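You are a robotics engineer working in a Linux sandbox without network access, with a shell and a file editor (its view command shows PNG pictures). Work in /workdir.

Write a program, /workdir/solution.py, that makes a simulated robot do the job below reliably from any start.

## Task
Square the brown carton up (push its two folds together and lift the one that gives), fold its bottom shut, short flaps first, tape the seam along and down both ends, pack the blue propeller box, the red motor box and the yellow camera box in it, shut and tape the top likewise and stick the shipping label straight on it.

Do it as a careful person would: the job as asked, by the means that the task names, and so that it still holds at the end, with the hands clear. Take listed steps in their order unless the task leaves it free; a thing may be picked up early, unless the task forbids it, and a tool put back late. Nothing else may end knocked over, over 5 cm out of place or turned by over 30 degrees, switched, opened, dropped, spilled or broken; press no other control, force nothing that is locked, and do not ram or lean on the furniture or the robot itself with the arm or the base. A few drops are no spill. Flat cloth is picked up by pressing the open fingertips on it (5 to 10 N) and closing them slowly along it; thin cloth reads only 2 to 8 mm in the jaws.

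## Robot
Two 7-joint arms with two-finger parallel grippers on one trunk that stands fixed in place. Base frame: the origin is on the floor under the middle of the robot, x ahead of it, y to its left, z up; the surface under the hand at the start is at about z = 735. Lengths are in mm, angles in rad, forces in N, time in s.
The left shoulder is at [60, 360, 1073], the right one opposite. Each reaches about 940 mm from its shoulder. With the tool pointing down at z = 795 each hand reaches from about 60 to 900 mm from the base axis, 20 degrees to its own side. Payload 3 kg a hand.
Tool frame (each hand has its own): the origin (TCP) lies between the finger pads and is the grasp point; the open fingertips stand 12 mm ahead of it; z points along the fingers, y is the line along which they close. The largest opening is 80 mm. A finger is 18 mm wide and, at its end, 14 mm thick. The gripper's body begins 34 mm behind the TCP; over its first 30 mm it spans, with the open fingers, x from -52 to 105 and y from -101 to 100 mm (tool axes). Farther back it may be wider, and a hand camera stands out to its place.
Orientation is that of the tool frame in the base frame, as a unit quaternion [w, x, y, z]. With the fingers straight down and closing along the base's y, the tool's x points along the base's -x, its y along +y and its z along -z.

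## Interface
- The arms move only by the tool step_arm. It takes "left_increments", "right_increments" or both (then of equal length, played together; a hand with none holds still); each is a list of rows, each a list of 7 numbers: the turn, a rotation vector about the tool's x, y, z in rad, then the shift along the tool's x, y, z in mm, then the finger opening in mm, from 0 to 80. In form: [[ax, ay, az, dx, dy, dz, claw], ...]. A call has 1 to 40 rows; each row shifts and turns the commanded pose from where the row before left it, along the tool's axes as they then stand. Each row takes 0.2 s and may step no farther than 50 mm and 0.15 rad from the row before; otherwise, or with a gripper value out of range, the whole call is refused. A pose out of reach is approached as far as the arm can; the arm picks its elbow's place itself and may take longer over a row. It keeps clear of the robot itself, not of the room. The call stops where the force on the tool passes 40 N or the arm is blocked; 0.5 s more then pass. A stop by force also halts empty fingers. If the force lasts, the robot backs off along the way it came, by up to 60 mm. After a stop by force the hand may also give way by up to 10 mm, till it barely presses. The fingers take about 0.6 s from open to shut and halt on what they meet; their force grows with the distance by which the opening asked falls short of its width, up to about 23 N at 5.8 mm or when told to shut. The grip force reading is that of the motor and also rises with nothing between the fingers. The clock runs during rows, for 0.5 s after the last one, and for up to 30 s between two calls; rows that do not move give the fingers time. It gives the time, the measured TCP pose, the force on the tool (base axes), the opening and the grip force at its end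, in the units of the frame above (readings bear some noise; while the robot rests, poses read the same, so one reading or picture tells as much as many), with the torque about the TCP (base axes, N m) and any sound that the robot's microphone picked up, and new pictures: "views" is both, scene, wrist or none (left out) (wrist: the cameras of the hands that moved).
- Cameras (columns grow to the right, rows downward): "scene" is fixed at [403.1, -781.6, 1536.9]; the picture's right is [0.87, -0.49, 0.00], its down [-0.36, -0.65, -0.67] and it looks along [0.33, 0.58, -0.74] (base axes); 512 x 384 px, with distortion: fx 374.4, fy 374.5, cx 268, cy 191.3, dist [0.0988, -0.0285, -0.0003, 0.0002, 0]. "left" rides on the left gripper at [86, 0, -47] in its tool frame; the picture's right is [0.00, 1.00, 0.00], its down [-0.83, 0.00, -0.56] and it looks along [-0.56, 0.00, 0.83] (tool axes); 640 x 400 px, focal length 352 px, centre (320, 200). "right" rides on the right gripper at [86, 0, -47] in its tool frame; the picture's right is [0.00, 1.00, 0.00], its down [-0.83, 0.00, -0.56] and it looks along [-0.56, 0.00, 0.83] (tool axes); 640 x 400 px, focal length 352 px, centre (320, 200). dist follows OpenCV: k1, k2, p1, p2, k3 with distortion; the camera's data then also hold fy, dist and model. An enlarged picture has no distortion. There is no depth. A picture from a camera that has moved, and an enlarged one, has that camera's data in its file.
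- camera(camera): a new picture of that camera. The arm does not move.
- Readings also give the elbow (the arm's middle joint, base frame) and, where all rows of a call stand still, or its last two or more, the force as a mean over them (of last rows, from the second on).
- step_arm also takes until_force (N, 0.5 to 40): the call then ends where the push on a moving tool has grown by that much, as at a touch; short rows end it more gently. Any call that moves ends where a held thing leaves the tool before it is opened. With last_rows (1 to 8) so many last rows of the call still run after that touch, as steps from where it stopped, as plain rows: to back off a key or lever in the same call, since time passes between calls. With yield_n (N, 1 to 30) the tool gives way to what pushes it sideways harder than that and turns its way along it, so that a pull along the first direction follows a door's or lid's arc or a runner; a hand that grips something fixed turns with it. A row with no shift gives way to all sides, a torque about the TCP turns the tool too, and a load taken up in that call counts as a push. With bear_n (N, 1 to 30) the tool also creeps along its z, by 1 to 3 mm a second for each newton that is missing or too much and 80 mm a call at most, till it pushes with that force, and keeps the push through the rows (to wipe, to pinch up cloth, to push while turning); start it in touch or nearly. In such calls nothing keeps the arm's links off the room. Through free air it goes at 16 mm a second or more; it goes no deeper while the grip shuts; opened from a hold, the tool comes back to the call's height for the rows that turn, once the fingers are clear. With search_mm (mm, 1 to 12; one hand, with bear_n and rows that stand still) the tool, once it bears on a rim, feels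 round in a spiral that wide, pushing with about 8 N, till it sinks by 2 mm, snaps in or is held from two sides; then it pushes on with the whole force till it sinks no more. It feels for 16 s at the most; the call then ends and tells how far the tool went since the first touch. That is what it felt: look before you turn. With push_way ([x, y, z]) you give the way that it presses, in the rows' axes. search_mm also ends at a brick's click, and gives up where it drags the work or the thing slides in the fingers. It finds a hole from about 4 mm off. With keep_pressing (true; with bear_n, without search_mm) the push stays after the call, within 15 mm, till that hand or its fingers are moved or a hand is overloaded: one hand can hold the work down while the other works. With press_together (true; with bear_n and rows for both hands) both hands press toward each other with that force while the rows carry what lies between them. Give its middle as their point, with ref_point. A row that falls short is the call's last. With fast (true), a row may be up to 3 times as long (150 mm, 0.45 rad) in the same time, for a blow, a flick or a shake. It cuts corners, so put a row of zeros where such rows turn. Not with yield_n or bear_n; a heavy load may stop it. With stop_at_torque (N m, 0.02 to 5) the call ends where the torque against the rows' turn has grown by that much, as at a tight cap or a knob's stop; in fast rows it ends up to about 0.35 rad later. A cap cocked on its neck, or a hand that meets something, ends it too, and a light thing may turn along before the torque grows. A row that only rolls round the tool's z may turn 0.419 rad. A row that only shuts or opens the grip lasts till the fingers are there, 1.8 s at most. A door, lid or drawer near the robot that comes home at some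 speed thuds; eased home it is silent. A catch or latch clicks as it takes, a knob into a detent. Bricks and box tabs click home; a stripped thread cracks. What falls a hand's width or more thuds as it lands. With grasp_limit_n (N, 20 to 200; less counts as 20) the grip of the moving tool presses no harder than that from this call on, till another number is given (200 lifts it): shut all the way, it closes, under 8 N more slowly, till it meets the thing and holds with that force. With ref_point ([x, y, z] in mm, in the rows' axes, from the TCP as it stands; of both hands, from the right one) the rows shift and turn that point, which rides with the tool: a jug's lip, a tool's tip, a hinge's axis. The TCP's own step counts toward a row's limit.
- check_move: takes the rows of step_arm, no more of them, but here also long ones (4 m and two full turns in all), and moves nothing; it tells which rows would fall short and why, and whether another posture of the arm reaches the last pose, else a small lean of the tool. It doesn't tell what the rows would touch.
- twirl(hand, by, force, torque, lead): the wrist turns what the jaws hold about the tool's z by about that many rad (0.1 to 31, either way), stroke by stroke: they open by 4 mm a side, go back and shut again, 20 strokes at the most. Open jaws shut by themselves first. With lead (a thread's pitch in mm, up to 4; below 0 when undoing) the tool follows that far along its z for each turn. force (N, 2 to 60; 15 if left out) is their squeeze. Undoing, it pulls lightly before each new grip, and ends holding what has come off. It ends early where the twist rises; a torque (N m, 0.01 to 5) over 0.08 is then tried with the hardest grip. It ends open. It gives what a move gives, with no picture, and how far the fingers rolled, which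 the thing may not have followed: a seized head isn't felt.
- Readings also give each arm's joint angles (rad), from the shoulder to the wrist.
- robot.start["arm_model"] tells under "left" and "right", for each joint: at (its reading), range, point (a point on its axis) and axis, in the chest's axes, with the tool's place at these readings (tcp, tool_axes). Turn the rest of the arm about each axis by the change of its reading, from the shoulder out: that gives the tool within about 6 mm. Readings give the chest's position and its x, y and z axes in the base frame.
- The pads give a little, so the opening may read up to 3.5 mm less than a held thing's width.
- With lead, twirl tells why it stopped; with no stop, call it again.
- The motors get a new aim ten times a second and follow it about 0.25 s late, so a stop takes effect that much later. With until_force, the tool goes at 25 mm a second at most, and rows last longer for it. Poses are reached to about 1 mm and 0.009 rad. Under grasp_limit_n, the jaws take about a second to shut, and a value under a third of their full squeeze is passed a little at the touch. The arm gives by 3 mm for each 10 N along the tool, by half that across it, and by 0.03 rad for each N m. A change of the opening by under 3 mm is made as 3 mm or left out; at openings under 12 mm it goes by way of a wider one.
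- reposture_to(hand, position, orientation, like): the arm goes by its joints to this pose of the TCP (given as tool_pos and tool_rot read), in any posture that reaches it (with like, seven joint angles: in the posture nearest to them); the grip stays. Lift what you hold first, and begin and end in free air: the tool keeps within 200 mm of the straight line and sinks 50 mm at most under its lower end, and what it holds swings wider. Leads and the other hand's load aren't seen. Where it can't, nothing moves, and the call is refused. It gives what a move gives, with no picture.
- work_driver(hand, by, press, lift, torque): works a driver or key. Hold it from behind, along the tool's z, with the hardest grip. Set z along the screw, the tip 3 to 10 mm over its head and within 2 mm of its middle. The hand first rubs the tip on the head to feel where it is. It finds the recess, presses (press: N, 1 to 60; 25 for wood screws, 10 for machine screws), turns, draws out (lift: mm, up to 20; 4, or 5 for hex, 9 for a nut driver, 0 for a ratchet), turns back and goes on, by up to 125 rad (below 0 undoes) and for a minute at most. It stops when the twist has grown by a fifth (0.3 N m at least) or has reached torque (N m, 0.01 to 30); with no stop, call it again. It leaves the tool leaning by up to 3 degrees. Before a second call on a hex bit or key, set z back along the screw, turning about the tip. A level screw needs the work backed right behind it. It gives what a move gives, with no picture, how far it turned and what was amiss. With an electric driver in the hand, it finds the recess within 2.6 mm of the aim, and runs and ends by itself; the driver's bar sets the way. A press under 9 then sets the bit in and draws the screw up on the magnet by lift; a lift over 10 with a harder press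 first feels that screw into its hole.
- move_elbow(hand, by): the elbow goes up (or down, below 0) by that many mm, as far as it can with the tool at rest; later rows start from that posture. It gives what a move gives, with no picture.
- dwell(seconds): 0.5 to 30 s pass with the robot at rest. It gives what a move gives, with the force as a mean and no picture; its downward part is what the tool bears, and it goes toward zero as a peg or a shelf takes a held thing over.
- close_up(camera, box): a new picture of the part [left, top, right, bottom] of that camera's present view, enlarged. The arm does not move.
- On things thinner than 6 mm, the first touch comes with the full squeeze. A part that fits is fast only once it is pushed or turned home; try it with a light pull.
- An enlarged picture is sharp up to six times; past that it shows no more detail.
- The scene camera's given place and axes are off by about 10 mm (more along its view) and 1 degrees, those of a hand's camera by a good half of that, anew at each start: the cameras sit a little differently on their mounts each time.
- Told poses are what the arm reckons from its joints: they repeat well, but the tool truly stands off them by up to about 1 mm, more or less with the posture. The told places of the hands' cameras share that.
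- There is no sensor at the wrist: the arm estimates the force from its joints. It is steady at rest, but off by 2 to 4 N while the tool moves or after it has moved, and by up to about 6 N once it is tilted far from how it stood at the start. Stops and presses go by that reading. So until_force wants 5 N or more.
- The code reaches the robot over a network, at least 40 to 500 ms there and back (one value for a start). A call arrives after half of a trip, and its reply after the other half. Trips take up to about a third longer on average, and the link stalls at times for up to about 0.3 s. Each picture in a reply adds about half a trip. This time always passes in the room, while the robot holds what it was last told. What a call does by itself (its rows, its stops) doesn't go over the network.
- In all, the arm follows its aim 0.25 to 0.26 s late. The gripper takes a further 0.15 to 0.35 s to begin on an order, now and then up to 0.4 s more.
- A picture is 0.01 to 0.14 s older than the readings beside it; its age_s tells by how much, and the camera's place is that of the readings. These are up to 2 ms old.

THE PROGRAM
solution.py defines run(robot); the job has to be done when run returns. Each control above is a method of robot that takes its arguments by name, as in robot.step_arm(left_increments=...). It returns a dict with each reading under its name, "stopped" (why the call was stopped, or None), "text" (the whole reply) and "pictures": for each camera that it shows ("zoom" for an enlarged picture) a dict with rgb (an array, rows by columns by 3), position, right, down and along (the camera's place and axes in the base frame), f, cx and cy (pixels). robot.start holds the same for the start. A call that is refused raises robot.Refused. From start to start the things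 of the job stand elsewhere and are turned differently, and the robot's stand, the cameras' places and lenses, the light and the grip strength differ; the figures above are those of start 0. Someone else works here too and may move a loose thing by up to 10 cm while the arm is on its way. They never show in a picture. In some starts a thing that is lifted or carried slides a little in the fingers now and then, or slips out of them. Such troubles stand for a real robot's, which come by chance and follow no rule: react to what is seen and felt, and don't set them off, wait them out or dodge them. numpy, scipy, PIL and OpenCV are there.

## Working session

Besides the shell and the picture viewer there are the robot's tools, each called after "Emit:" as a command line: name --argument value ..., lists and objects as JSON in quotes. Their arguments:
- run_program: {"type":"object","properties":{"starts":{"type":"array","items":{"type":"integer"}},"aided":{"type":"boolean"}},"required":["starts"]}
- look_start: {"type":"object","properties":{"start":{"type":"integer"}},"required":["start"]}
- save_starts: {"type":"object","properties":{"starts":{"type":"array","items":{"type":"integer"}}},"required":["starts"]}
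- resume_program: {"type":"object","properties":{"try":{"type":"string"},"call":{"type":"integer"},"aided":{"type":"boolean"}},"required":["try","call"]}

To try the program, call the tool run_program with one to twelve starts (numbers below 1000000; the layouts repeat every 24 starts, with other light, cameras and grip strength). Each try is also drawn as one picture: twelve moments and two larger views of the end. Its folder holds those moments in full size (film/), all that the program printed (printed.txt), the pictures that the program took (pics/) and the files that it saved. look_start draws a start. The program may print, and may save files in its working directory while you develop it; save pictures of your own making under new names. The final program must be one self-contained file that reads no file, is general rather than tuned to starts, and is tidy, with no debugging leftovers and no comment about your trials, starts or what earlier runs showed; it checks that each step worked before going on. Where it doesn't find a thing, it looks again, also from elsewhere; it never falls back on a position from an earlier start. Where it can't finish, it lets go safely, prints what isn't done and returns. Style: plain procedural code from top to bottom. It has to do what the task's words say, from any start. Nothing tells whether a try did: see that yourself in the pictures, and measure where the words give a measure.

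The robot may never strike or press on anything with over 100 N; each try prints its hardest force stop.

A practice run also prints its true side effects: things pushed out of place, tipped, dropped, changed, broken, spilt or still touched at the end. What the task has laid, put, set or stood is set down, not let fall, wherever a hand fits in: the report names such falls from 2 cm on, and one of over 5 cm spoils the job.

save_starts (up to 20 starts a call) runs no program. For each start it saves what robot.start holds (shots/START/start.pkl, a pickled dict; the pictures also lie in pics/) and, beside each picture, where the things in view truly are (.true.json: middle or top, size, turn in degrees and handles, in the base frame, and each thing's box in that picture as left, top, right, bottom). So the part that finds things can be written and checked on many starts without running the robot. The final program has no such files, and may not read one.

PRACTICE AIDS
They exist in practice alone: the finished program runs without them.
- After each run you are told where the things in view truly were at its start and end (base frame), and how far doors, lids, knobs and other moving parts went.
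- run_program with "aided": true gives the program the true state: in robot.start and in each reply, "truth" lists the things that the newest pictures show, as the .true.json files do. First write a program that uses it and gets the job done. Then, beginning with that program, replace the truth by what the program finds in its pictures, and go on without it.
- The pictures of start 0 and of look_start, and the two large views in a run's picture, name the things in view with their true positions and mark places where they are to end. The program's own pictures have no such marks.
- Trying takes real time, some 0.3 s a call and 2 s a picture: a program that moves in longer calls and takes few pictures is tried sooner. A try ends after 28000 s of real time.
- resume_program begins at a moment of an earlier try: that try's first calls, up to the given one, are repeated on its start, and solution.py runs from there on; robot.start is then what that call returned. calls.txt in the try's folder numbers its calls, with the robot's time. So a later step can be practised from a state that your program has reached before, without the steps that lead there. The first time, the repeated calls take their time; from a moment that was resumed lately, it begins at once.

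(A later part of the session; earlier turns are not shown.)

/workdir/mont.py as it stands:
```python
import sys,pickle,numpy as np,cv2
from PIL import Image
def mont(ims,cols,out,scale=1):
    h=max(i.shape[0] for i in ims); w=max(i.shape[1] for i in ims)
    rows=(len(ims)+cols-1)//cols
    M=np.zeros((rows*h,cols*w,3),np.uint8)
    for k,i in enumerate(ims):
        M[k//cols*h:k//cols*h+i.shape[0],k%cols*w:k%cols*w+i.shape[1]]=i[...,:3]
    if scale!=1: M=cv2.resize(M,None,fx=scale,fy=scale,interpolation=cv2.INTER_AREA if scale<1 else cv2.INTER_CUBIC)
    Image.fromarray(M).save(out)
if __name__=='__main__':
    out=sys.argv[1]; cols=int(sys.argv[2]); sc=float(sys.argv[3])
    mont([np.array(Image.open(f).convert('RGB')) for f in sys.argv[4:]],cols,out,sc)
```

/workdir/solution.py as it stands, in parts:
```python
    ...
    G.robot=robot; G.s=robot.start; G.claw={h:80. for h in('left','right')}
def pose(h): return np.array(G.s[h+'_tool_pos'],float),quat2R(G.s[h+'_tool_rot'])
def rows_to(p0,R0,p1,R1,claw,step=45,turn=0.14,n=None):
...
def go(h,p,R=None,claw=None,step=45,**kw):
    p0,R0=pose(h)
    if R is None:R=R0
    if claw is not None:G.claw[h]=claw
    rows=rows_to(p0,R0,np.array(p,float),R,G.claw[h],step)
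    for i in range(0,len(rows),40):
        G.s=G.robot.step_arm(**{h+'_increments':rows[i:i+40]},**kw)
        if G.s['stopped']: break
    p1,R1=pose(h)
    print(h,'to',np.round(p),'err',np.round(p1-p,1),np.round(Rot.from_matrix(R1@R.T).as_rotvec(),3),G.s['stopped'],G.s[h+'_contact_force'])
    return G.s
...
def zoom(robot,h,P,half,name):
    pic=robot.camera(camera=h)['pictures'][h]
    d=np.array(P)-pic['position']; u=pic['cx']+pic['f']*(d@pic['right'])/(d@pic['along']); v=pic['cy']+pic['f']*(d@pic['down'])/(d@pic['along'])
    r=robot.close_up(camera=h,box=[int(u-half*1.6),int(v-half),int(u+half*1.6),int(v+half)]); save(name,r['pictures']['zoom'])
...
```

View /workdir/v/a.png

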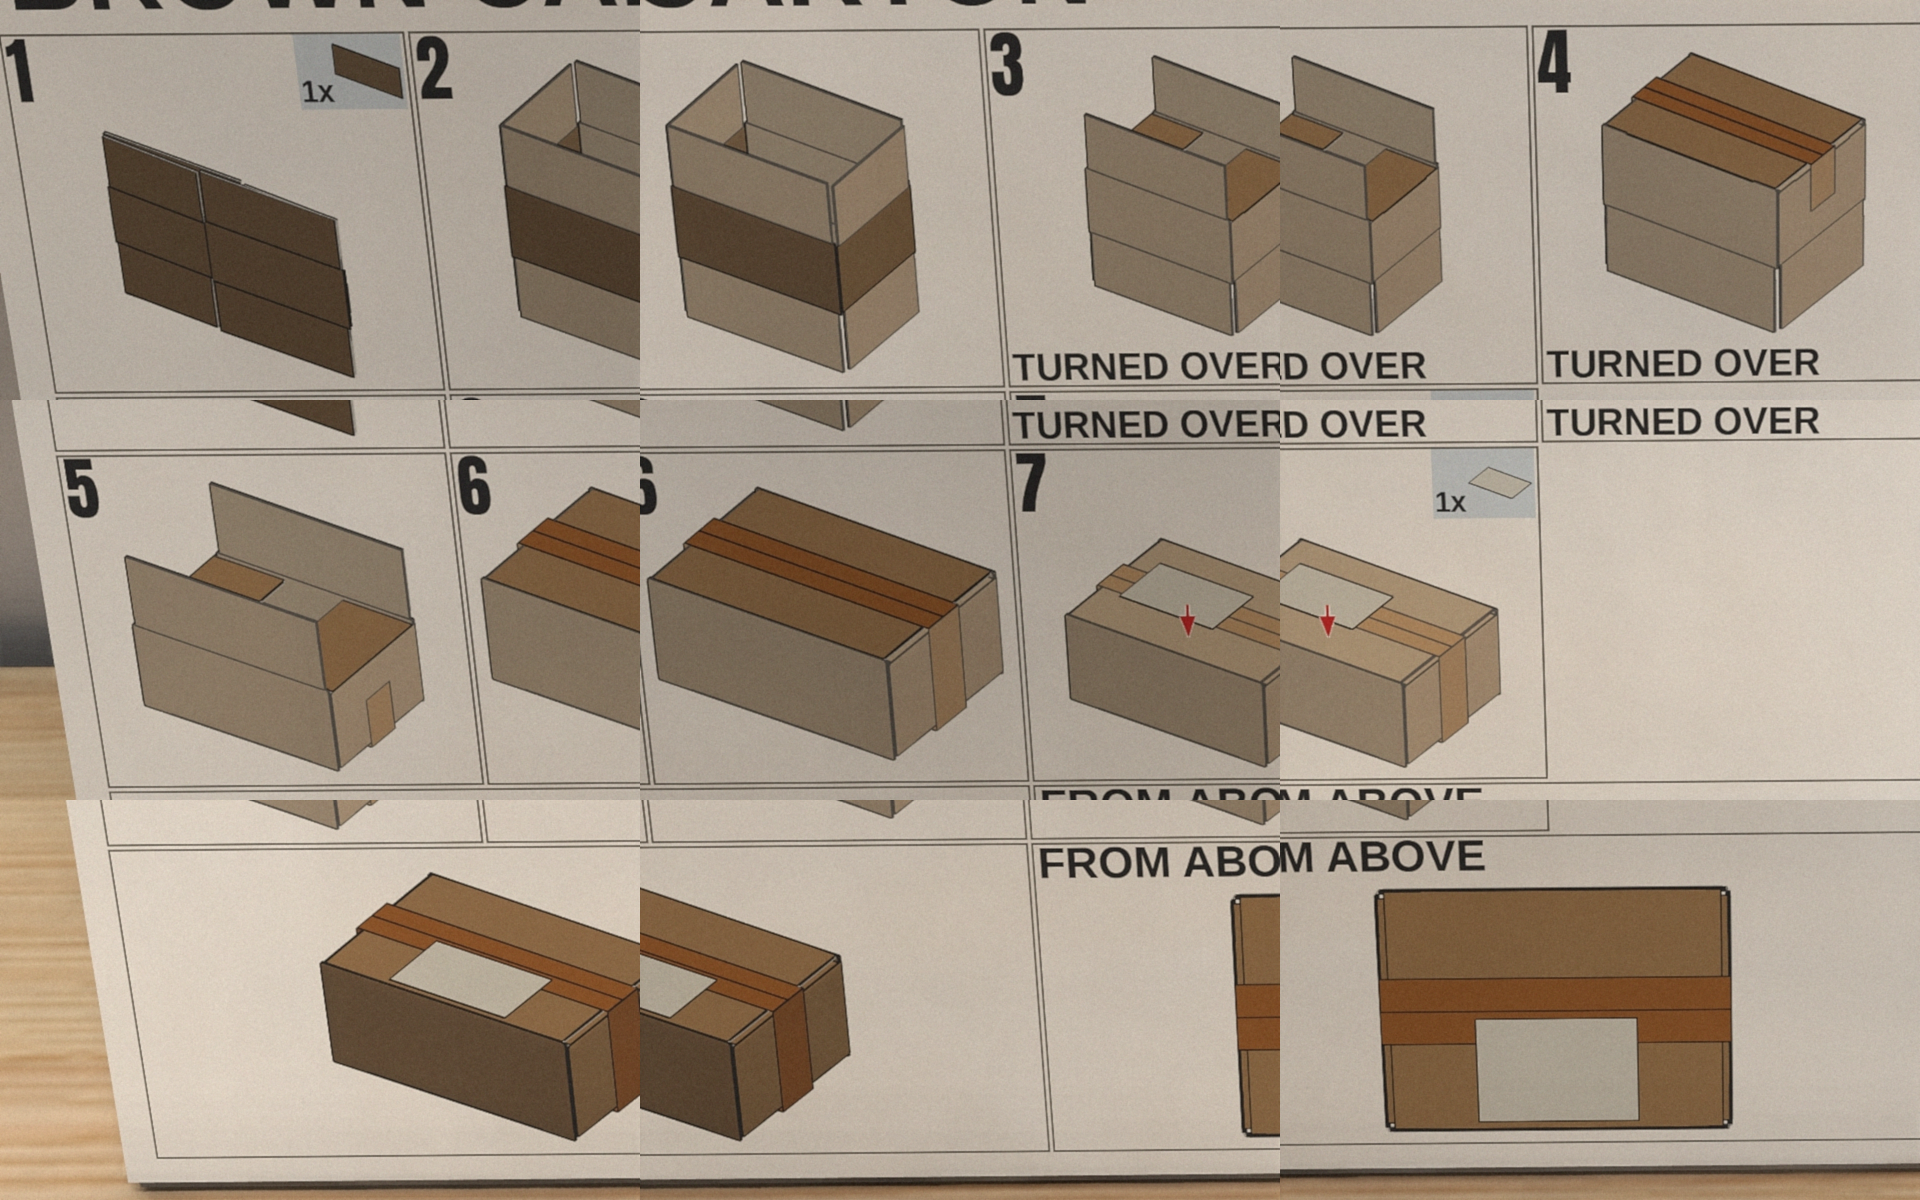

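View /workdir/v/b.png

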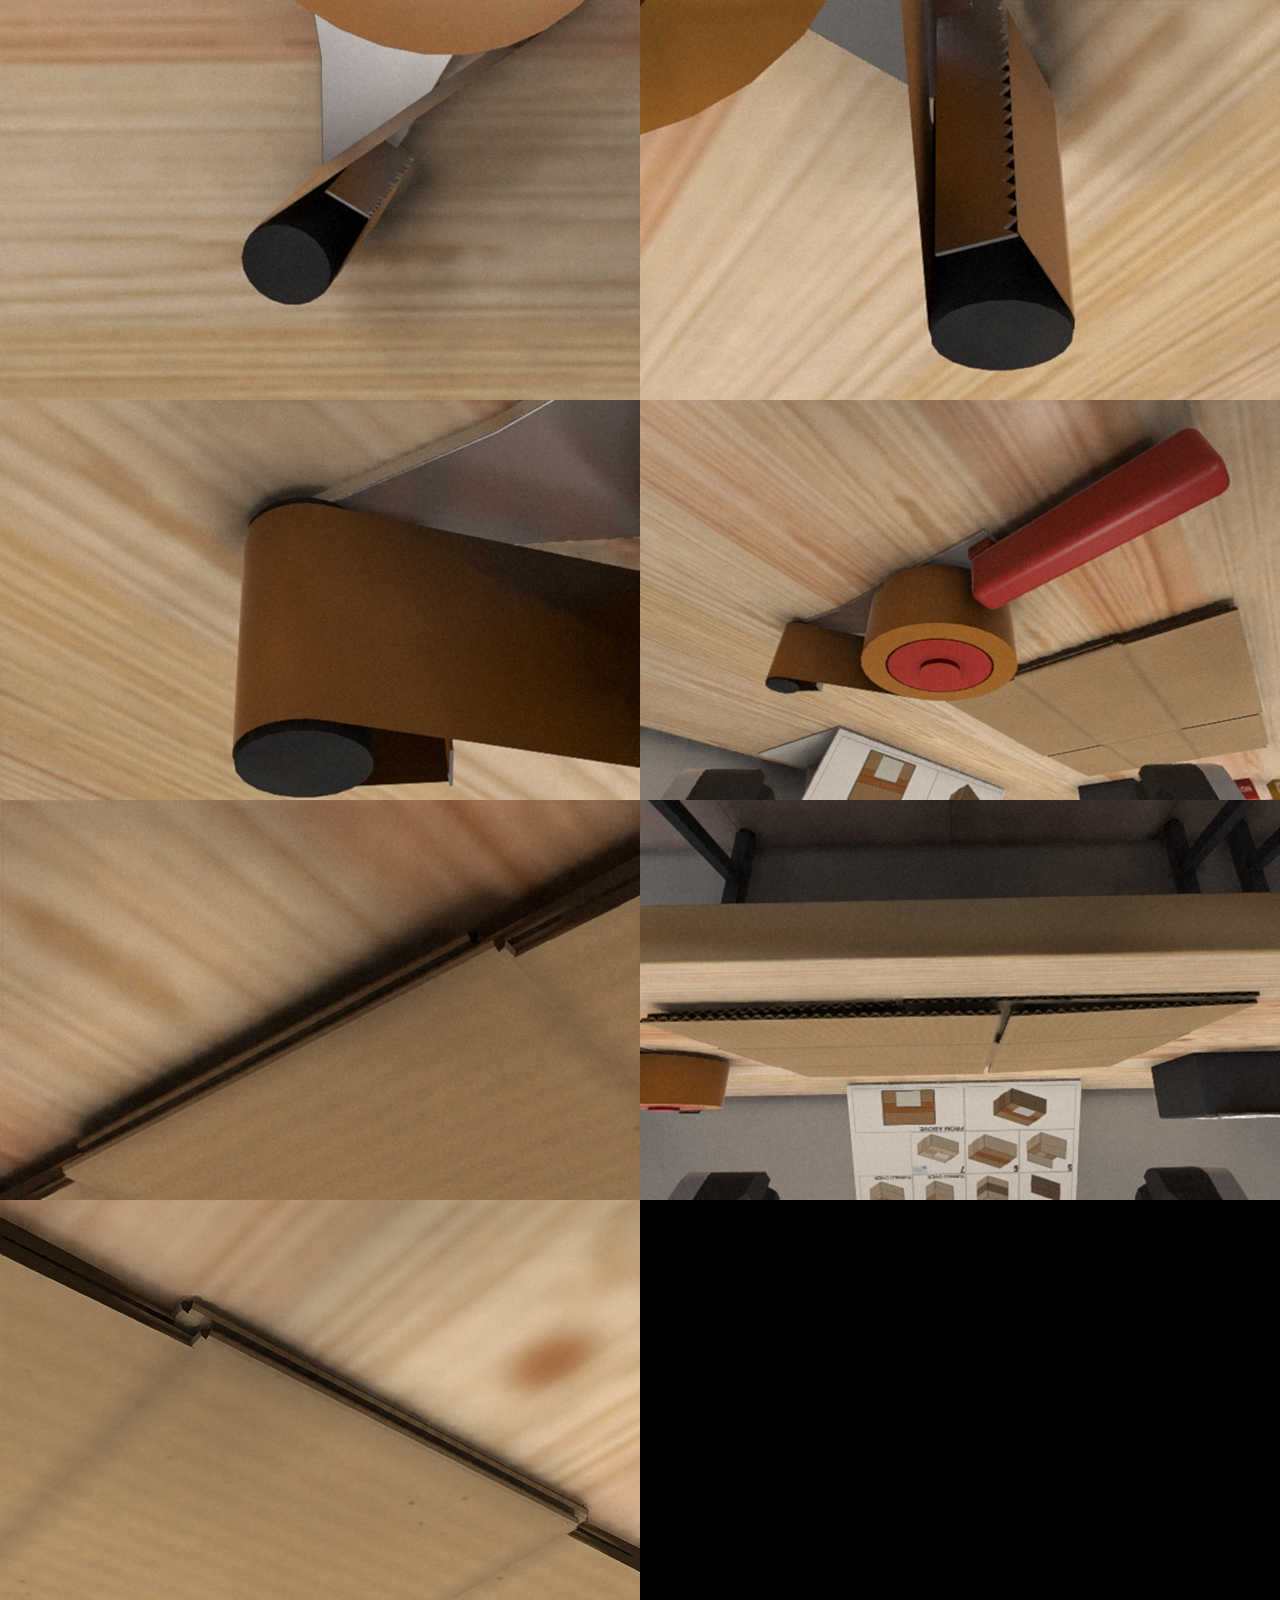

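```bash
cd /workdir
cat > base.py <<'E'
import numpy as np, cv2, json
from scipy.spatial.transform import Rotation as Rot
from PIL import Image
np.set_printoptions(suppress=True,precision=2,linewidth=200)
X,Y,Z=np.eye(3)
def quat2R(q): return Rot.from_quat([q[1],q[2],q[3],q[0]]).as_matrix()
def R2quat(R):
    q=Rot.from_matrix(R).as_quat(); return [float(q[3]),float(q[0]),float(q[1]),float(q[2])]
def unit(v):
    v=np.array(v,float); return v/np.linalg.norm(v)
def V(*a): return np.array(a,float)
def rot(axis,deg): return Rot.from_rotvec(unit(axis)*np.radians(deg)).as_matrix()
def frame(z,x):
    z=unit(z); x=np.array(x,float); x=unit(x-z*(x@z)); return np.column_stack([x,np.cross(z,x),z])
DOWN=frame(-Z,-X)
class G: pass
def log(*a):
    with open('log.txt','a') as f: print(*a,file=f)
def init(robot):
    G.robot=robot; G.s=robot.start; G.claw={h:(80. if robot.start[h+'_grip_width']>78 else 0.) for h in('left','right')}; G.k=0; G.T={}; G.n=0
    for t in robot.start.get('truth') or []: G.T[t['name']]=t
def pose(h): return np.array(G.s[h+'_tool_pos'],float),quat2R(G.s[h+'_tool_rot'])
def nrows(p0,R0,p1,R1,step,turn):
    return int(max(1,np.ceil(np.linalg.norm(p1-p0)/step),np.ceil(Rot.from_matrix(R0.T@R1).magnitude()/turn)))
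def rows_to(p0,R0,p1,R1,claw,n):
    rv=Rot.from_matrix(R0.T@R1).as_rotvec(); rows=[];R=R0
    for i in range(n):
        d=R.T@((p1-p0)/n); rows.append([*(rv/n),*d,claw]); R=R@Rot.from_rotvec(rv/n).as_matrix()
    return [[float(v) for v in r] for r in rows]
def move(step=45,turn=0.14,left=None,right=None,**kw):
    paths={h:p for h,p in(('left',left),('right',right)) if p is not None}
    cur={h:pose(h) for h in paths}; rows={h:[] for h in paths}
    for i in range(max(len(p) for p in paths.values())):
        tg={}
        for h,p in paths.items():
            w=p[min(i,len(p)-1)]; tg[h]=(np.array(w[0],float),w[1] if len(w)>1 and w[1] is not None else cur[h][1])
            if len(w)>2: G.claw[h]=w[2]
        n=max(nrows(*cur[h],*tg[h],step,turn) for h in paths)
        for h in paths: rows[h]+=rows_to(*cur[h],*tg[h],G.claw[h],n); cur[h]=tg[h]
    N=len(next(iter(rows.values())))
    for i in range(0,N,40):
        G.s=G.robot.step_arm(**{h+'_increments':r[i:i+40] for h,r in rows.items()},**kw); G.n+=1
        if G.s['stopped']: break
    for h in paths:
        p1,R1=pose(h)
        log('#%d t%.0f'%(G.n,G.s['time_s']),h,'to',np.round(cur[h][0]),'err',np.round(p1-cur[h][0],1),np.round(np.degrees(Rot.from_matrix(R1@cur[h][1].T).as_rotvec()),1),'F',G.s[h+'_contact_force'],'g',G.s[h+'_grip_width'],G.s[h+'_grip_force'],G.s['stopped'] or '')
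    return G.s
def go(h,p,R=None,claw=None,**kw):
    if claw is not None:G.claw[h]=claw
    return move(**{h:[(p,R)]},**kw)
def grip(h,w,n=1,**kw):
    G.claw[h]=w; G.s=G.robot.step_arm(**{h+'_increments':[[0,0,0,0,0,0,w]]*n},**kw); G.n+=1
    log('#%d'%G.n,h,'grip',G.s[h+'_grip_width'],G.s[h+'_grip_force'],G.s[h+'_contact_force'],G.s[h+'_torque'])
def dwell(t):
    G.s=G.robot.dwell(seconds=t); G.n+=1
def repost(h,p,R,**kw):
    G.s=G.robot.reposture_to(hand=h,position=[float(v) for v in p],orientation=R2quat(R),**kw); G.n+=1; log('#%d'%G.n,h,'repost',G.s[h+'_joint angles'],G.s['stopped'])
def campose(target,dirn,dist,up):
    a=unit(dirn); up=np.array(up,float); d=-unit(up-a*(up@a)); r=np.cross(d,a)
    Cw=np.column_stack([r,d,a]); Ct=np.column_stack([[0,1,0],[-0.827,0,-0.5623],[-0.5623,0,0.827]])
    R=Rot.from_matrix(Cw@np.linalg.inv(Ct)).as_matrix()
    return np.array(target)-a*dist-R@np.array([86,0,-47.]),R
def look(h,*a): return go(h,*campose(*a))
def save(name,pic): Image.fromarray(pic['rgb']).save(name+'.png')
def proj(pic,P):
    d=np.array(P)-pic['position']; z=d@pic['along']
    return V(pic['cx']+pic['f']*(d@pic['right'])/z,pic['cy']+pic['f']*(d@pic['down'])/z),z
def truth(r):
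    for t in r.get('truth') or []: G.T[t['name']]=t
    S={t['name'].replace('brown carton','').strip():t for t in r.get('truth') or []}
    s=' '.join('%s=%s'%(''.join(w[0] for w in n.split()[:-1])+n.split()[-1][0].upper(),t['now']) for n,t in sorted(S.items()) if 'now' in t)
    c=S.get('')
    log('    T',(c['centre'],c['yaw'],c['tilt']) if c else '',s)
def snap(P=None,size=250,cam='scene',name=None):
    G.k+=1; name=name or 's%02d'%G.k
    if P is None:
        r=G.robot.camera(camera=cam); pic=r['pictures'][cam]
    else:
        pic=G.robot.start['pictures']['scene'] if cam=='scene' and 'scene' in G.robot.start.get('pictures',{}) else None
        if pic is None: pic=G.robot.camera(camera=cam)['pictures'][cam]; G.n+=1
        (u,v),z=proj(pic,P); hh=size*pic['f']/z; H,W=pic['rgb'].shape[:2]
        r=G.robot.close_up(camera=cam,box=[int(max(0,u-hh*W/H)),int(max(0,v-hh)),int(min(W,u+hh*W/H)),int(min(H,v+hh))]); pic=r['pictures']['zoom']
    G.n+=1; save(name,pic); log('   snap',name); truth(r); return pic
E
cat base.py > solution.py; cat >> solution.py <<'E'
def run(robot):
    init(robot)
    # look at the hand
    go('left',[500,100,1000],DOWN)
    p,R=campose([500,100,1080],[0,1,0],380,[0,0,-1]); log(robot.check_move(right_increments=rows_to(*pose('right'),p,R,80,1))['text'])
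    go('right',[500,-260,1040],frame([0,1,0.3],[0,0,1])); snap(cam='right')
    go('left',[500,100,1000],rot(Z,90)@DOWN); snap(cam='right')
    go('left',[500,100,1000],rot(Z,-70)@DOWN); snap(cam='right')
    go('left',[500,100,1000],DOWN,claw=0); snap([500,100,1020],50,cam='right')
    go('left',[500,100,1000],rot(Z,90)@DOWN); snap([500,100,1020],50,cam='right')
    go('right',[600,-380,1000],DOWN,claw=0)
    RL=rot(X,-35)@DOWN; RR=rot(X,20)@DOWN
    RL=frame([0,-.5,-.866],[0,-1,0]); RR=frame([0,.5,-.866],[0,1,0])
    move(left=[([705,90,900],RL,50)],right=[([705,-400,900],RR,50)])
    log(G.s['text'])
    move(left=[([705,75,770],RL)],right=[([705,-385,770],RR)])
    go('left',[705,75,735],until_force=6); go('right',[705,-385,735],until_force=6)
    pl=pose('left')[0]+V(0,0,2); pr=pose('right')[0]+V(0,0,2)
    move(left=[(pl,RL)],right=[(pr,RR)])
    move(left=[(pl-V(0,10,0),RL)]); snap([705,-150,800],280)
    go('right',pr+V(0,40,0),until_force=8); snap([705,-150,800],280)
    pr=pose('right')[0]; log(G.s['text'])
    for a in [5,10,20,30,45]:
        a=np.radians(a); go('right',pr+V(0,170*(1-np.cos(a)),170*np.sin(a)),step=10); log('  L',G.s['left_contact_force']); snap([705,-150,800],280)
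E
```

```text
(no output)
```

Emit:
run_program --starts '[8]' --aided true

```text
start 8: the program ran to its end; ended at 45 s after 34 calls; force stops 1, the hardest at 40 N; side effects: none; picture: runs/006_start8/film.png
truly, at the start (base frame, mm): brown carton middle [705.0, -70.0, 737.0], turned -90.0 degrees; blue propeller box middle [747.0, 333.0, 750.0], turned 92.0 degrees; brown carton inside top [660.0, -70.0, 823.0], turned -90.0 degrees; red motor box middle [651.0, 280.0, 752.0], turned -178.0 degrees; yellow camera box middle [554.0, 326.0, 752.0], turned -17.0 degrees; shipping label middle [805.0, 185.0, 810.0], turned -90.0 degrees; brown carton back bottom flap middle [611.0, -240.0, 747.0], turned to 0.0 degrees (shut 90.0, open 0.0); brown carton back wall middle [705.0, -240.0, 747.0], turned to 178.0 degrees (shut 90.0, open 0.0); brown carton front bottom flap middle [611.0, -70.0, 737.0], turned to 0.0 degrees (shut 90.0, open 0.0); brown carton left bottom flap middle [615.0, -35.0, 744.0], turned to 0.0 degrees (shut 90.0, open 0.0); brown carton left wall middle [705.0, -35.0, 744.0], turned to 2.0 degrees (shut 90.0, open 0.0); brown carton back top flap middle [799.0, -240.0, 747.0], turned to 0.0 degrees (shut 90.0, open 0.0); brown carton front top flap middle [799.0, -70.0, 737.0], turned to 0.0 degrees (shut 90.0, open 0.0); brown carton left top flap middle [795.0, -35.0, 744.0], turned to 0.0 degrees (shut 90.0, open 0.0); red tape gun middle [719.0, -488.0, 764.0], turned 5.0 degrees
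truly, at the end (base frame, mm): brown carton middle [705.0, -70.0, 737.0], turned -90.0 degrees; blue propeller box middle [747.0, 333.0, 750.0], turned 92.0 degrees; brown carton inside top [660.0, -70.0, 823.0], turned -90.0 degrees; red motor box middle [651.0, 280.0, 752.0], turned -178.0 degrees; yellow camera box middle [554.0, 326.0, 752.0], turned -17.0 degrees; shipping label middle [805.0, 185.0, 810.0], turned -90.0 degrees; brown carton left wall middle [705.0, -35.0, 744.0], turned to 2.0 degrees (shut 90.0, open 0.0); brown carton left bottom flap middle [615.0, -35.0, 744.0], turned to 0.0 degrees (shut 90.0, open 0.0); brown carton left top flap middle [795.0, -35.0, 744.0], turned to 0.0 degrees (shut 90.0, open 0.0); brown carton back wall middle [705.0, -240.0, 747.0], turned to 178.0 degrees (shut 90.0, open 0.0); brown carton front bottom flap middle [611.0, -70.0, 737.0], turned to 0.0 degrees (shut 90.0, open 0.0); brown carton front top flap middle [799.0, -70.0, 737.0], turned to 0.0 degrees (shut 90.0, open 0.0); label feeder middle [831.0, 185.0, 772.0], turned -90.0 degrees; brown carton back top flap middle [799.0, -240.0, 747.0], turned to 0.0 degrees (shut 90.0, open 0.0); brown carton back bottom flap middle [611.0, -240.0, 747.0], turned to 0.0 degrees (shut 90.0, open 0.0); red tape gun middle [720.0, -490.0, 764.0], turned 5.0 degrees
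truly, parts that move: brown carton back bottom flap turns from 90 (shut) to 0 (open) degrees: 0 at the start, 0 to 0 on the way, 0 at the end; brown carton back wall turns from 90 (shut) to 0 (open) degrees: 178 at the start, 178 to 178 on the way, 178 at the end; brown carton front bottom flap turns from 90 (shut) to 0 (open) degrees: 0 at the start, 0 to 0 on the way, 0 at the end; brown carton left bottom flap turns from 90 (shut) to 0 (open) degrees: 0 at the start, 0 to 0 on the way, 0 at the end; brown carton left wall turns from 90 (shut) to 0 (open) degrees: 2 at the start, 2 to 2 on the way, 2 at the end; brown carton back top flap turns from 90 (shut) to 0 (open) degrees: 0 at the start, 0 to 0 on the way, 0 at the end; brown carton front top flap turns from 90 (shut) to 0 (open) degrees: 0 at the start, 0 to 0 on the way, 0 at the end; brown carton left top flap turns from 90 (shut) to 0 (open) degrees: 0 at the start, 0 to 0 on the way, 0 at the end
```

```bash
cd /workdir; R=runs/006_start8; cut -c1-220 $R/log.txt; python3 mont.py v/a.png 3 0.8 $R/s0[1-9].png
```

```text
#1 t2 left to [ 500.  100. 1000.] err [-0.6 -0.8  0. ] [0.2 0.1 0. ] F [-0.8, 1.0, 0.0] g 79.9 0.0 
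every row is in reach
#2 t6 right to [ 500. -260. 1040.] err [ 0.2 -0.1 -0.7] [-0.   0.1 -0.2] F [0.1, 0.5, -0.5] g 79.9 0.0 
   snap s01
    T ([705.0, -70.0, 737.0], -90.0, 0) bbF=0.0 btF=0.0 bW=178.0 fbF=0.0 ftF=0.0 lbF=0.0 ltF=0.0 lW=2.0
#4 t11 left to [ 500.  100. 1000.] err [-0.2  0.5  0.3] [ 0.1 -0.2  0.3] F [0.6, -2.6, 0.8] g 79.9 0.0 
   snap s02
    T ([705.0, -70.0, 737.0], -90.0, 0) bbF=0.0 btF=0.0 bW=178.0 fbF=0.0 ftF=0.0 lbF=0.0 ltF=0.0 lW=2.0
#6 t16 left to [ 500.  100. 1000.] err [ 0.5 -0.3  0.3] [ 0.1  0.1 -0.4] F [-0.7, -1.0, -1.8] g 79.9 0.0 
   snap s03
    T ([705.0, -70.0, 737.0], -90.0, 0) bbF=0.0 btF=0.0 bW=178.0 fbF=0.0 ftF=0.0 lbF=0.0 ltF=0.0 lW=2.0
#8 t19 left to [ 500.  100. 1000.] err [-0.7  0.7  0. ] [-0.1  0.1  0. ] F [-0.4, -2.1, 0.2] g 0.0 34.1 
   snap s04
    T ([705.0, -70.0, 737.0], -90.0, 0) bbF=0.0 btF=0.0 bW=178.0 fbF=0.0 ftF=0.0 lbF=0.0 ltF=0.0 lW=2.0
#11 t22 left to [ 500.  100. 1000.] err [ 0.4 -0.2 -0.3] [0.1 0.2 0.3] F [-1.8, -1.3, 0.2] g 0.0 34.2 
   snap s05
    T ([705.0, -70.0, 737.0], -90.0, 0) bbF=0.0 btF=0.0 bW=178.0 fbF=0.0 ftF=0.0 lbF=0.0 ltF=0.0 lW=2.0
#14 t26 right to [ 600. -380. 1000.] err [ 0.2  0.3 -0.1] [0.2 0.  0.3] F [-1.1, 1.0, 0.6] g 0.0 34.4 
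#15 t30 left to [705.  90. 900.] err [ 0.5 -0.2  1. ] [-0.1  0.  -0.2] F [-1.5, -1.7, 0.6] g 49.7 0.0 
#15 t30 right to [ 705. -400.  900.] err [ 0.  -0.9  0.2] [-0.1 -0.  -0.2] F [0.3, 0.6, 1.0] g 49.6 0.1 
time_s: 29.6
left_tool_pos: [705.5, 89.8, 901.0]
left_tool_rot: [-0.184, -0.682, 0.684, -0.183]
left_contact_force: [-1.5, -1.7, 0.6]
left_torque: [0.41, 0.04, -0.11]
left_grip_width: 49.7
left_grip_force: 0.0
left_joint angles: [-2.143, -0.848, 2.243, 1.646, 1.318, 1.182, 1.162]
left_elbow: [261.2, 166.9, 1243.9]
right_tool_pos: [705.0, -400.9, 900.2]
right_tool_rot: [-0.182, 0.684, 0.682, 0.183]
right_contact_force: [0.3, 0.6, 1.0]
right_torque: [-0.15, -0.01, 0.2]
right_grip_width: 49.6
right_grip_force: 0.1
right_joint angles: [-0.103, 0.564, -0.091, 1.735, 0.658, 1.056, 0.998]
right_elbow: [296.0, -392.0, 1295.9]
left joints allow a turn about the tool's z of: [4.887, -0.873]
right joints allow a turn about the tool's z of: [1.047, -5.585]
chest position: [0.1, -0.2, 1073.0]
chest axes: [[1.0, 0.0, 0.0001], [0.0, 1.0, 0.0], [-0.0001, 0.0, 1.0]]
#16 t31 left to [705.  75. 770.] err [-1.8 -1.   2.9] [ 0.3  0.1 -0.1] F [-0.3, -1.3, 1.7] g 49.7 0.0 stopped in row 3 (right hand): the force on the tool passed its limit at 40 N (the readings are from after the stop); 
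#16 t31 right to [ 705. -385.  770.] err [0.1 0.2 5.7] [-0.2  0.3  0. ] F [0.2, 1.0, 2.3] g 49.6 0.0 stopped in row 3 (right hand): the force on the tool passed its limit at 40 N (the readings are from after the stop); t
#17 t33 left to [705.  75. 735.] err [-0.5 -2.  17.7] [ 0.3 -0.2 -0.4] F [-0.1, -3.1, 2.3] g 49.7 0.0 stopped in row 1 (left hand): the force on the tool changed by as much as was asked; the commanded pose now lies on th
#18 t34 right to [ 705. -385.  735.] err [ 0.3 -0.6 40.9] [-0.2 -0.1 -0. ] F [-0.2, 0.3, 1.0] g 49.6 0.0 stopped in row 1 (right hand): the force on the tool changed by as much as was asked; the commanded pose now lies o
#19 t35 left to [704.  73. 754.] err [ 0.2 -0.6  0.5] [-0.2 -0.  -0.1] F [-1.2, -3.7, 0.9] g 49.7 0.0 
#19 t35 right to [ 705. -386.  778.] err [-0.1  0.3 -0.3] [0.4 0.  0. ] F [0.5, 0.2, -0.4] g 49.6 0.1 
#20 t35 left to [704.  63. 754.] err [ 0.3  0.3 -0.6] [-0.2  0.   0. ] F [-2.5, -0.2, -1.2] g 49.7 0.1 
   snap s06
    T ([705.0, -70.0, 737.0], -90.0, 0) bbF=0.0 btF=0.0 bW=178.0 fbF=0.0 ftF=0.0 lbF=0.0 ltF=0.0 lW=2.0
#22 t38 right to [ 705. -346.  778.] err [-0.1 -0.2  0. ] [0. 0. 0.] F [0.0, -2.2, 0.4] g 49.6 0.1 
   snap s07
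    T ([705.0, -70.0, 737.0], -90.0, 0) bbF=0.0 btF=0.0 bW=178.0 fbF=0.0 ftF=0.0 lbF=0.0 ltF=0.0 lW=2.0
time_s: 37.8
left_tool_pos: [704.5, 63.2, 754.1]
left_tool_rot: [-0.184, -0.682, 0.683, -0.184]
left_contact_force: [-2.5, -0.5, -1.1]
left_torque: [0.28, -0.16, -0.05]
left_grip_width: 49.7
left_grip_force: 0.0
left_joint angles: [-2.224, -1.11, 2.4, 1.517, 1.51, 1.056, 1.072]
left_elbow: [293.0, 147.0, 1158.9]
right_tool_pos: [705.2, -345.8, 777.9]
right_tool_rot: [-0.185, 0.682, 0.682, 0.185]
right_contact_force: [0.0, -2.2, 0.4]
right_torque: [0.23, 0.02, 0.14]
right_grip_width: 49.6
right_grip_force: 0.1
right_joint angles: [-0.065, 0.777, -0.016, 1.723, 0.756, 0.846, 0.925]
right_elbow: [340.1, -379.0, 1240.9]
right joints allow a turn about the tool's z of: [1.222, -5.411]
chest position: [0.1, -0.2, 1073.0]
chest axes: [[1.0, 0.0, 0.0], [0.0, 1.0, 0.0], [0.0, 0.0, 1.0]]
stops so far: 1, the hardest at 40 N
#24 t39 right to [ 705. -345.  793.] err [-0.1  0.4  0.3] [0. 0. 0.] F [0.3, 0.0, -0.7] g 49.6 0.1 
  L [-2.4, -0.7, -1.3]
   snap s08
    T ([705.0, -70.0, 737.0], -90.0, 0) bbF=0.0 btF=0.0 bW=178.0 fbF=0.0 ftF=0.0 lbF=0.0 ltF=0.0 lW=2.0
#26 t40 right to [ 705. -343.  807.] err [-0.5 -0.1 -0.6] [ 0.1 -0.1 -0.1] F [-1.1, 0.4, -1.5] g 49.6 0.1 
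  L [-2.4, -0.6, -1.2]
   snap s09
    T ([705.0, -70.0, 737.0], -90.0, 0) bbF=0.0 btF=0.0 bW=178.0 fbF=0.0 ftF=0.0 lbF=0.0 ltF=0.0 lW=2.0
#28 t42 right to [ 705. -336.  836.] err [-0.1  0.4 -0. ] [-0.1  0.1  0.1] F [-0.4, 0.3, -1.2] g 49.6 0.1 
  L [-2.3, -0.7, -1.4]
   snap s10
    T ([705.0, -70.0, 737.0], -90.0, 0) bbF=0.0 btF=0.0 bW=178.0 fbF=0.0 ftF=0.0 lbF=0.0 ltF=0.0 lW=2.0
#30 t43 right to [ 705. -323.  863.] err [ 0.2  0.3 -0.4] [0. 0. 0.] F [0.3, -1.6, -1.5] g 49.6 0.0 
  L [-2.0, -0.5, -0.9]
   snap s11
    T ([705.0, -70.0, 737.0], -90.0, 0) bbF=0.0 btF=0.0 bW=178.0 fbF=0.0 ftF=0.0 lbF=0.0 ltF=0.0 lW=2.0
#32 t45 right to [ 705. -296.  898.] err [ 0.3 -0.8 -0.4] [-0.   0.  -0.1] F [-0.9, -1.0, -0.9] g 49.6 0.1 
  L [-2.0, -0.5, -1.0]
   snap s12
    T ([705.0, -70.0, 737.0], -90.0, 0) bbF=0.0 btF=0.0 bW=178.0 fbF=0.0 ftF=0.0 lbF=0.0 ltF=0.0 lW=2.0
```

View /workdir/v/a.png

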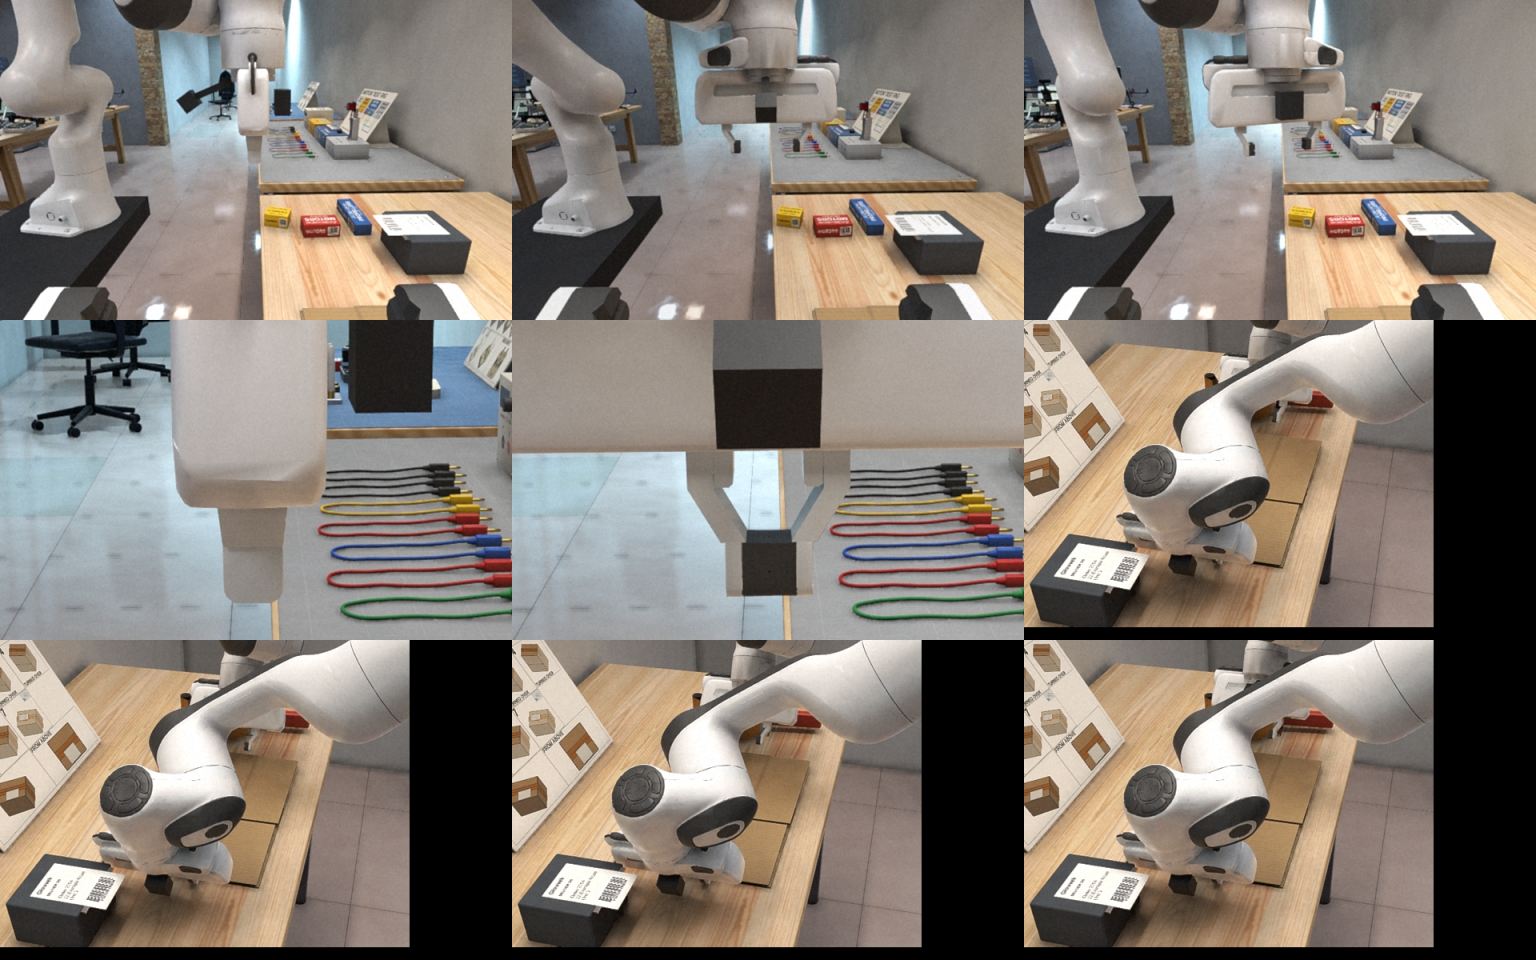

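```bash
cd /workdir; R=runs/006_start8; ls $R/pics | head -30; python3 - <<'E'
import json,numpy as np,cv2,glob
from PIL import Image
from mont import mont
R='runs/006_start8/pics/'
fs=sorted(glob.glob(R+'*_right.json'))[1:3]+sorted(glob.glob(R+'*zoom.json'))[:2]
out=[]
for f in fs:
    c=json.load(open(f)); im=np.array(Image.open(f[:-4]+'png').convert('RGB'))
    big='zoom' not in f
    xs=np.arange(-150,150,.4) if big else np.arange(-75,75,.2); zs=np.arange(260,-40,-.4) if big else np.arange(110,-40,-.2)
    XX,ZZ=np.meshgrid(xs,zs); P=np.stack([500+XX,100+0*XX,1000+ZZ],-1)-c['position']
    z=P@c['along']; u=c['cx']+c['f']*(P@c['right'])/z; v=c['cy']+c['f']*(P@c['down'])/z
    o=cv2.remap(im,u.astype('f4'),v.astype('f4'),cv2.INTER_CUBIC)
    st=20 if big else 10
    for x in range(-160,161,st):
        i=int((x-xs[0])/(xs[1]-xs[0])); cv2.line(o,(i,0),(i,750),(0,255,0) if x else (255,0,0),1); cv2.putText(o,str(x),(i,12),0,.35,(255,255,0))
    for x in range(-40,261,st):
        i=int((x-zs[0])/(zs[1]-zs[0])); cv2.line(o,(0,i),(750,i),(0,255,0) if x else (255,0,0),1); cv2.putText(o,str(x),(0,i),0,.35,(255,255,0))
    out.append(o)
mont(out,2,'v/a.png')
E
```

```text
000_left.json
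000_left.png
000_right.json
000_right.png
000_scene.json
000_scene.png
005_right.json
005_right.png
007_right.json
007_right.png
010_right.json
010_right.png
012_right.json
012_right.png
013_zoom.json
013_zoom.png
016_right.json
016_right.png
017_zoom.json
017_zoom.png
027_zoom.json
027_zoom.png
029_zoom.json
029_zoom.png
031_zoom.json
031_zoom.png
034_zoom.json
034_zoom.png
036_zoom.json
036_zoom.png
```

View /workdir/v/a.png

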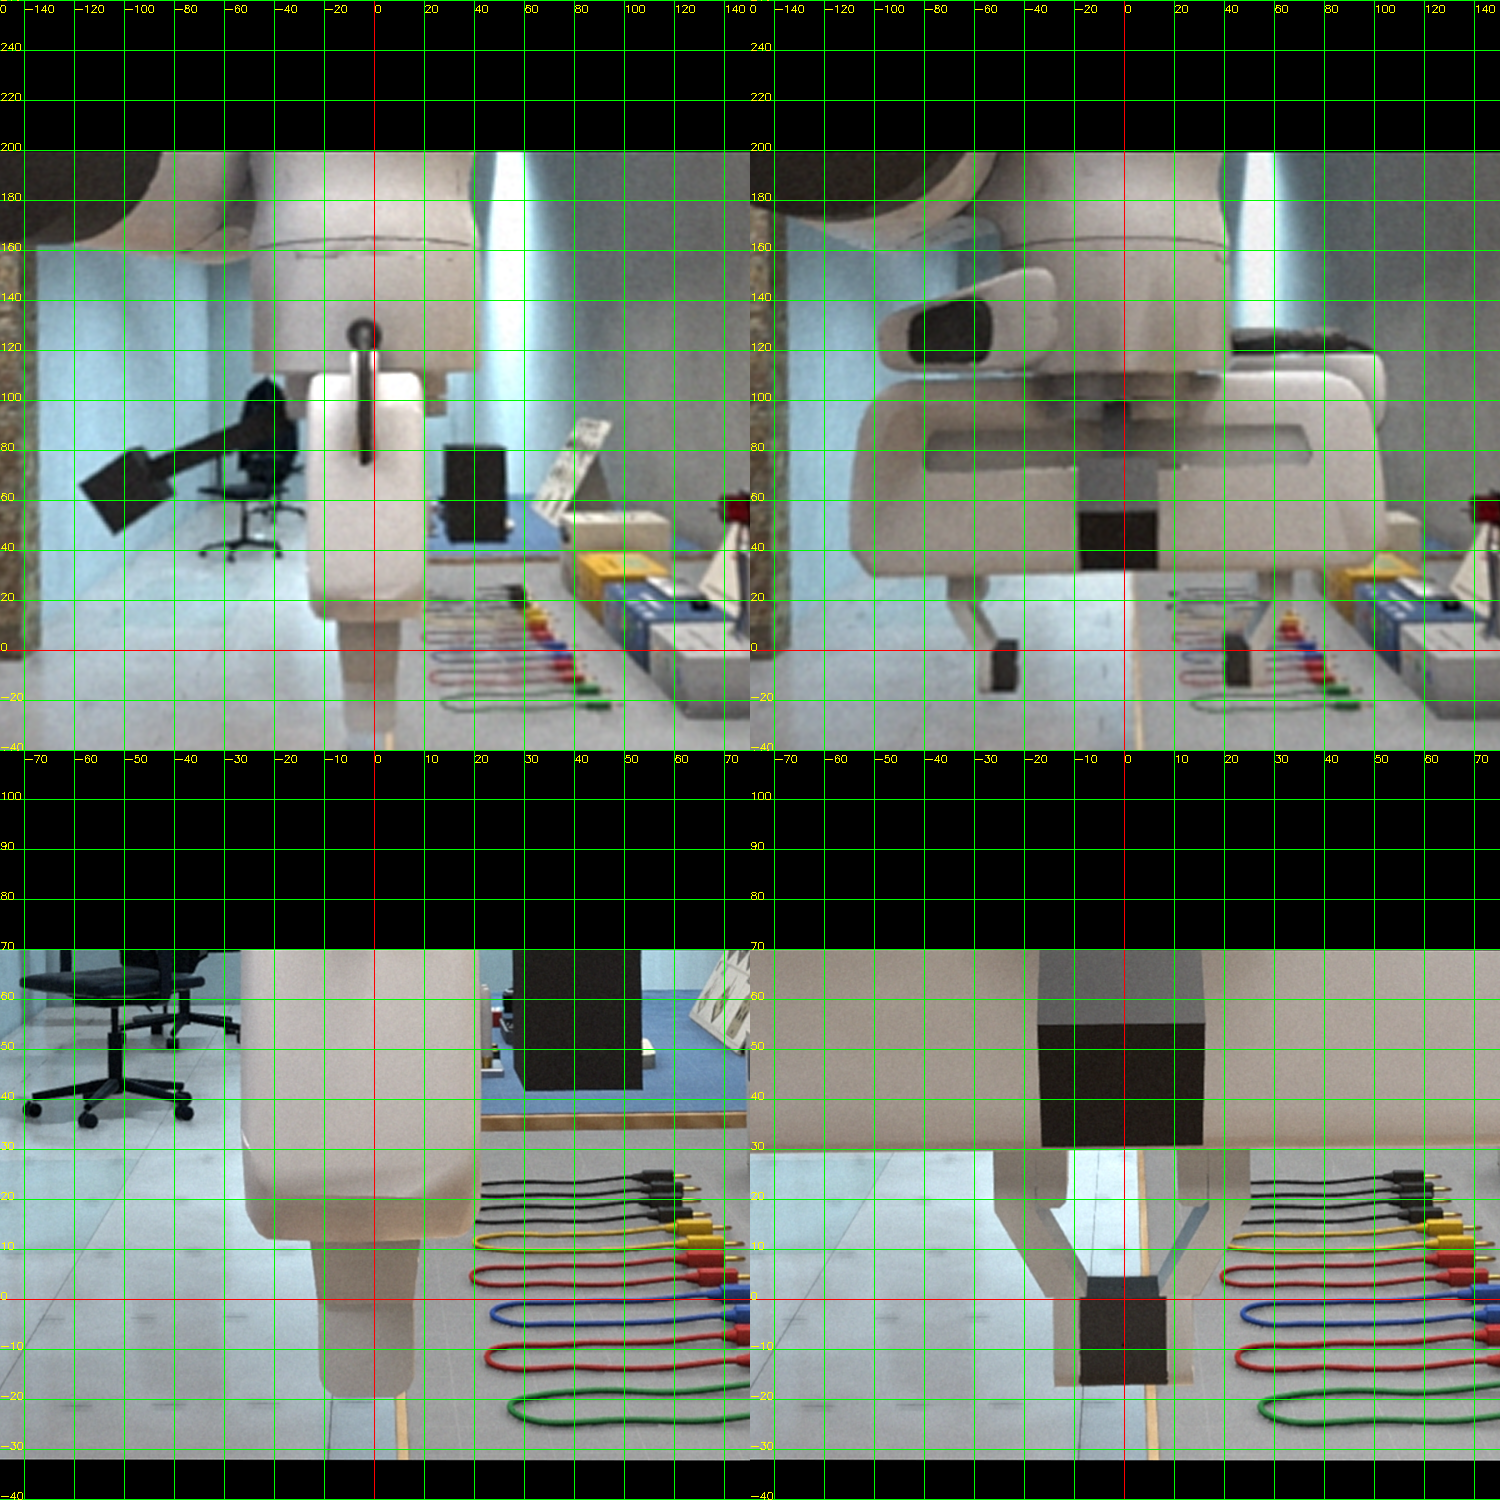

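```bash
cd /workdir
cat base.py > solution.py; cat >> solution.py <<'E'
def run(robot):
    init(robot)
    RL=frame(-Z,Y); RR=frame(-Z,Y)
    move(left=[([690,75,900],RL,50)],right=[([705,-380,900],RR,50)])
    move(left=[([690,70,770],RL)],right=[([705,-380,770],RR)])
    go('left',[690,70,735],until_force=6); go('right',[705,-380,735],until_force=6)
    pl=pose('left')[0]+V(0,0,1.5); pr=pose('right')[0]+V(0,0,2)
    move(left=[(pl,RL)],right=[(pr,RR)])
    move(left=[(V(690,60,pl[2]),RL)])
    go('right',pr+V(0,40,0),until_force=8); snap([705,-150,800],280)
    pr=pose('right')[0]
    for a in [5,10,20,30,45]:
        a=np.radians(a); go('right',pr+V(0,170*(1-np.cos(a)),170*np.sin(a)),step=10); log('  L',G.s['left_contact_force']); snap([705,-150,800],280)
E
```

```text
(no output)
```

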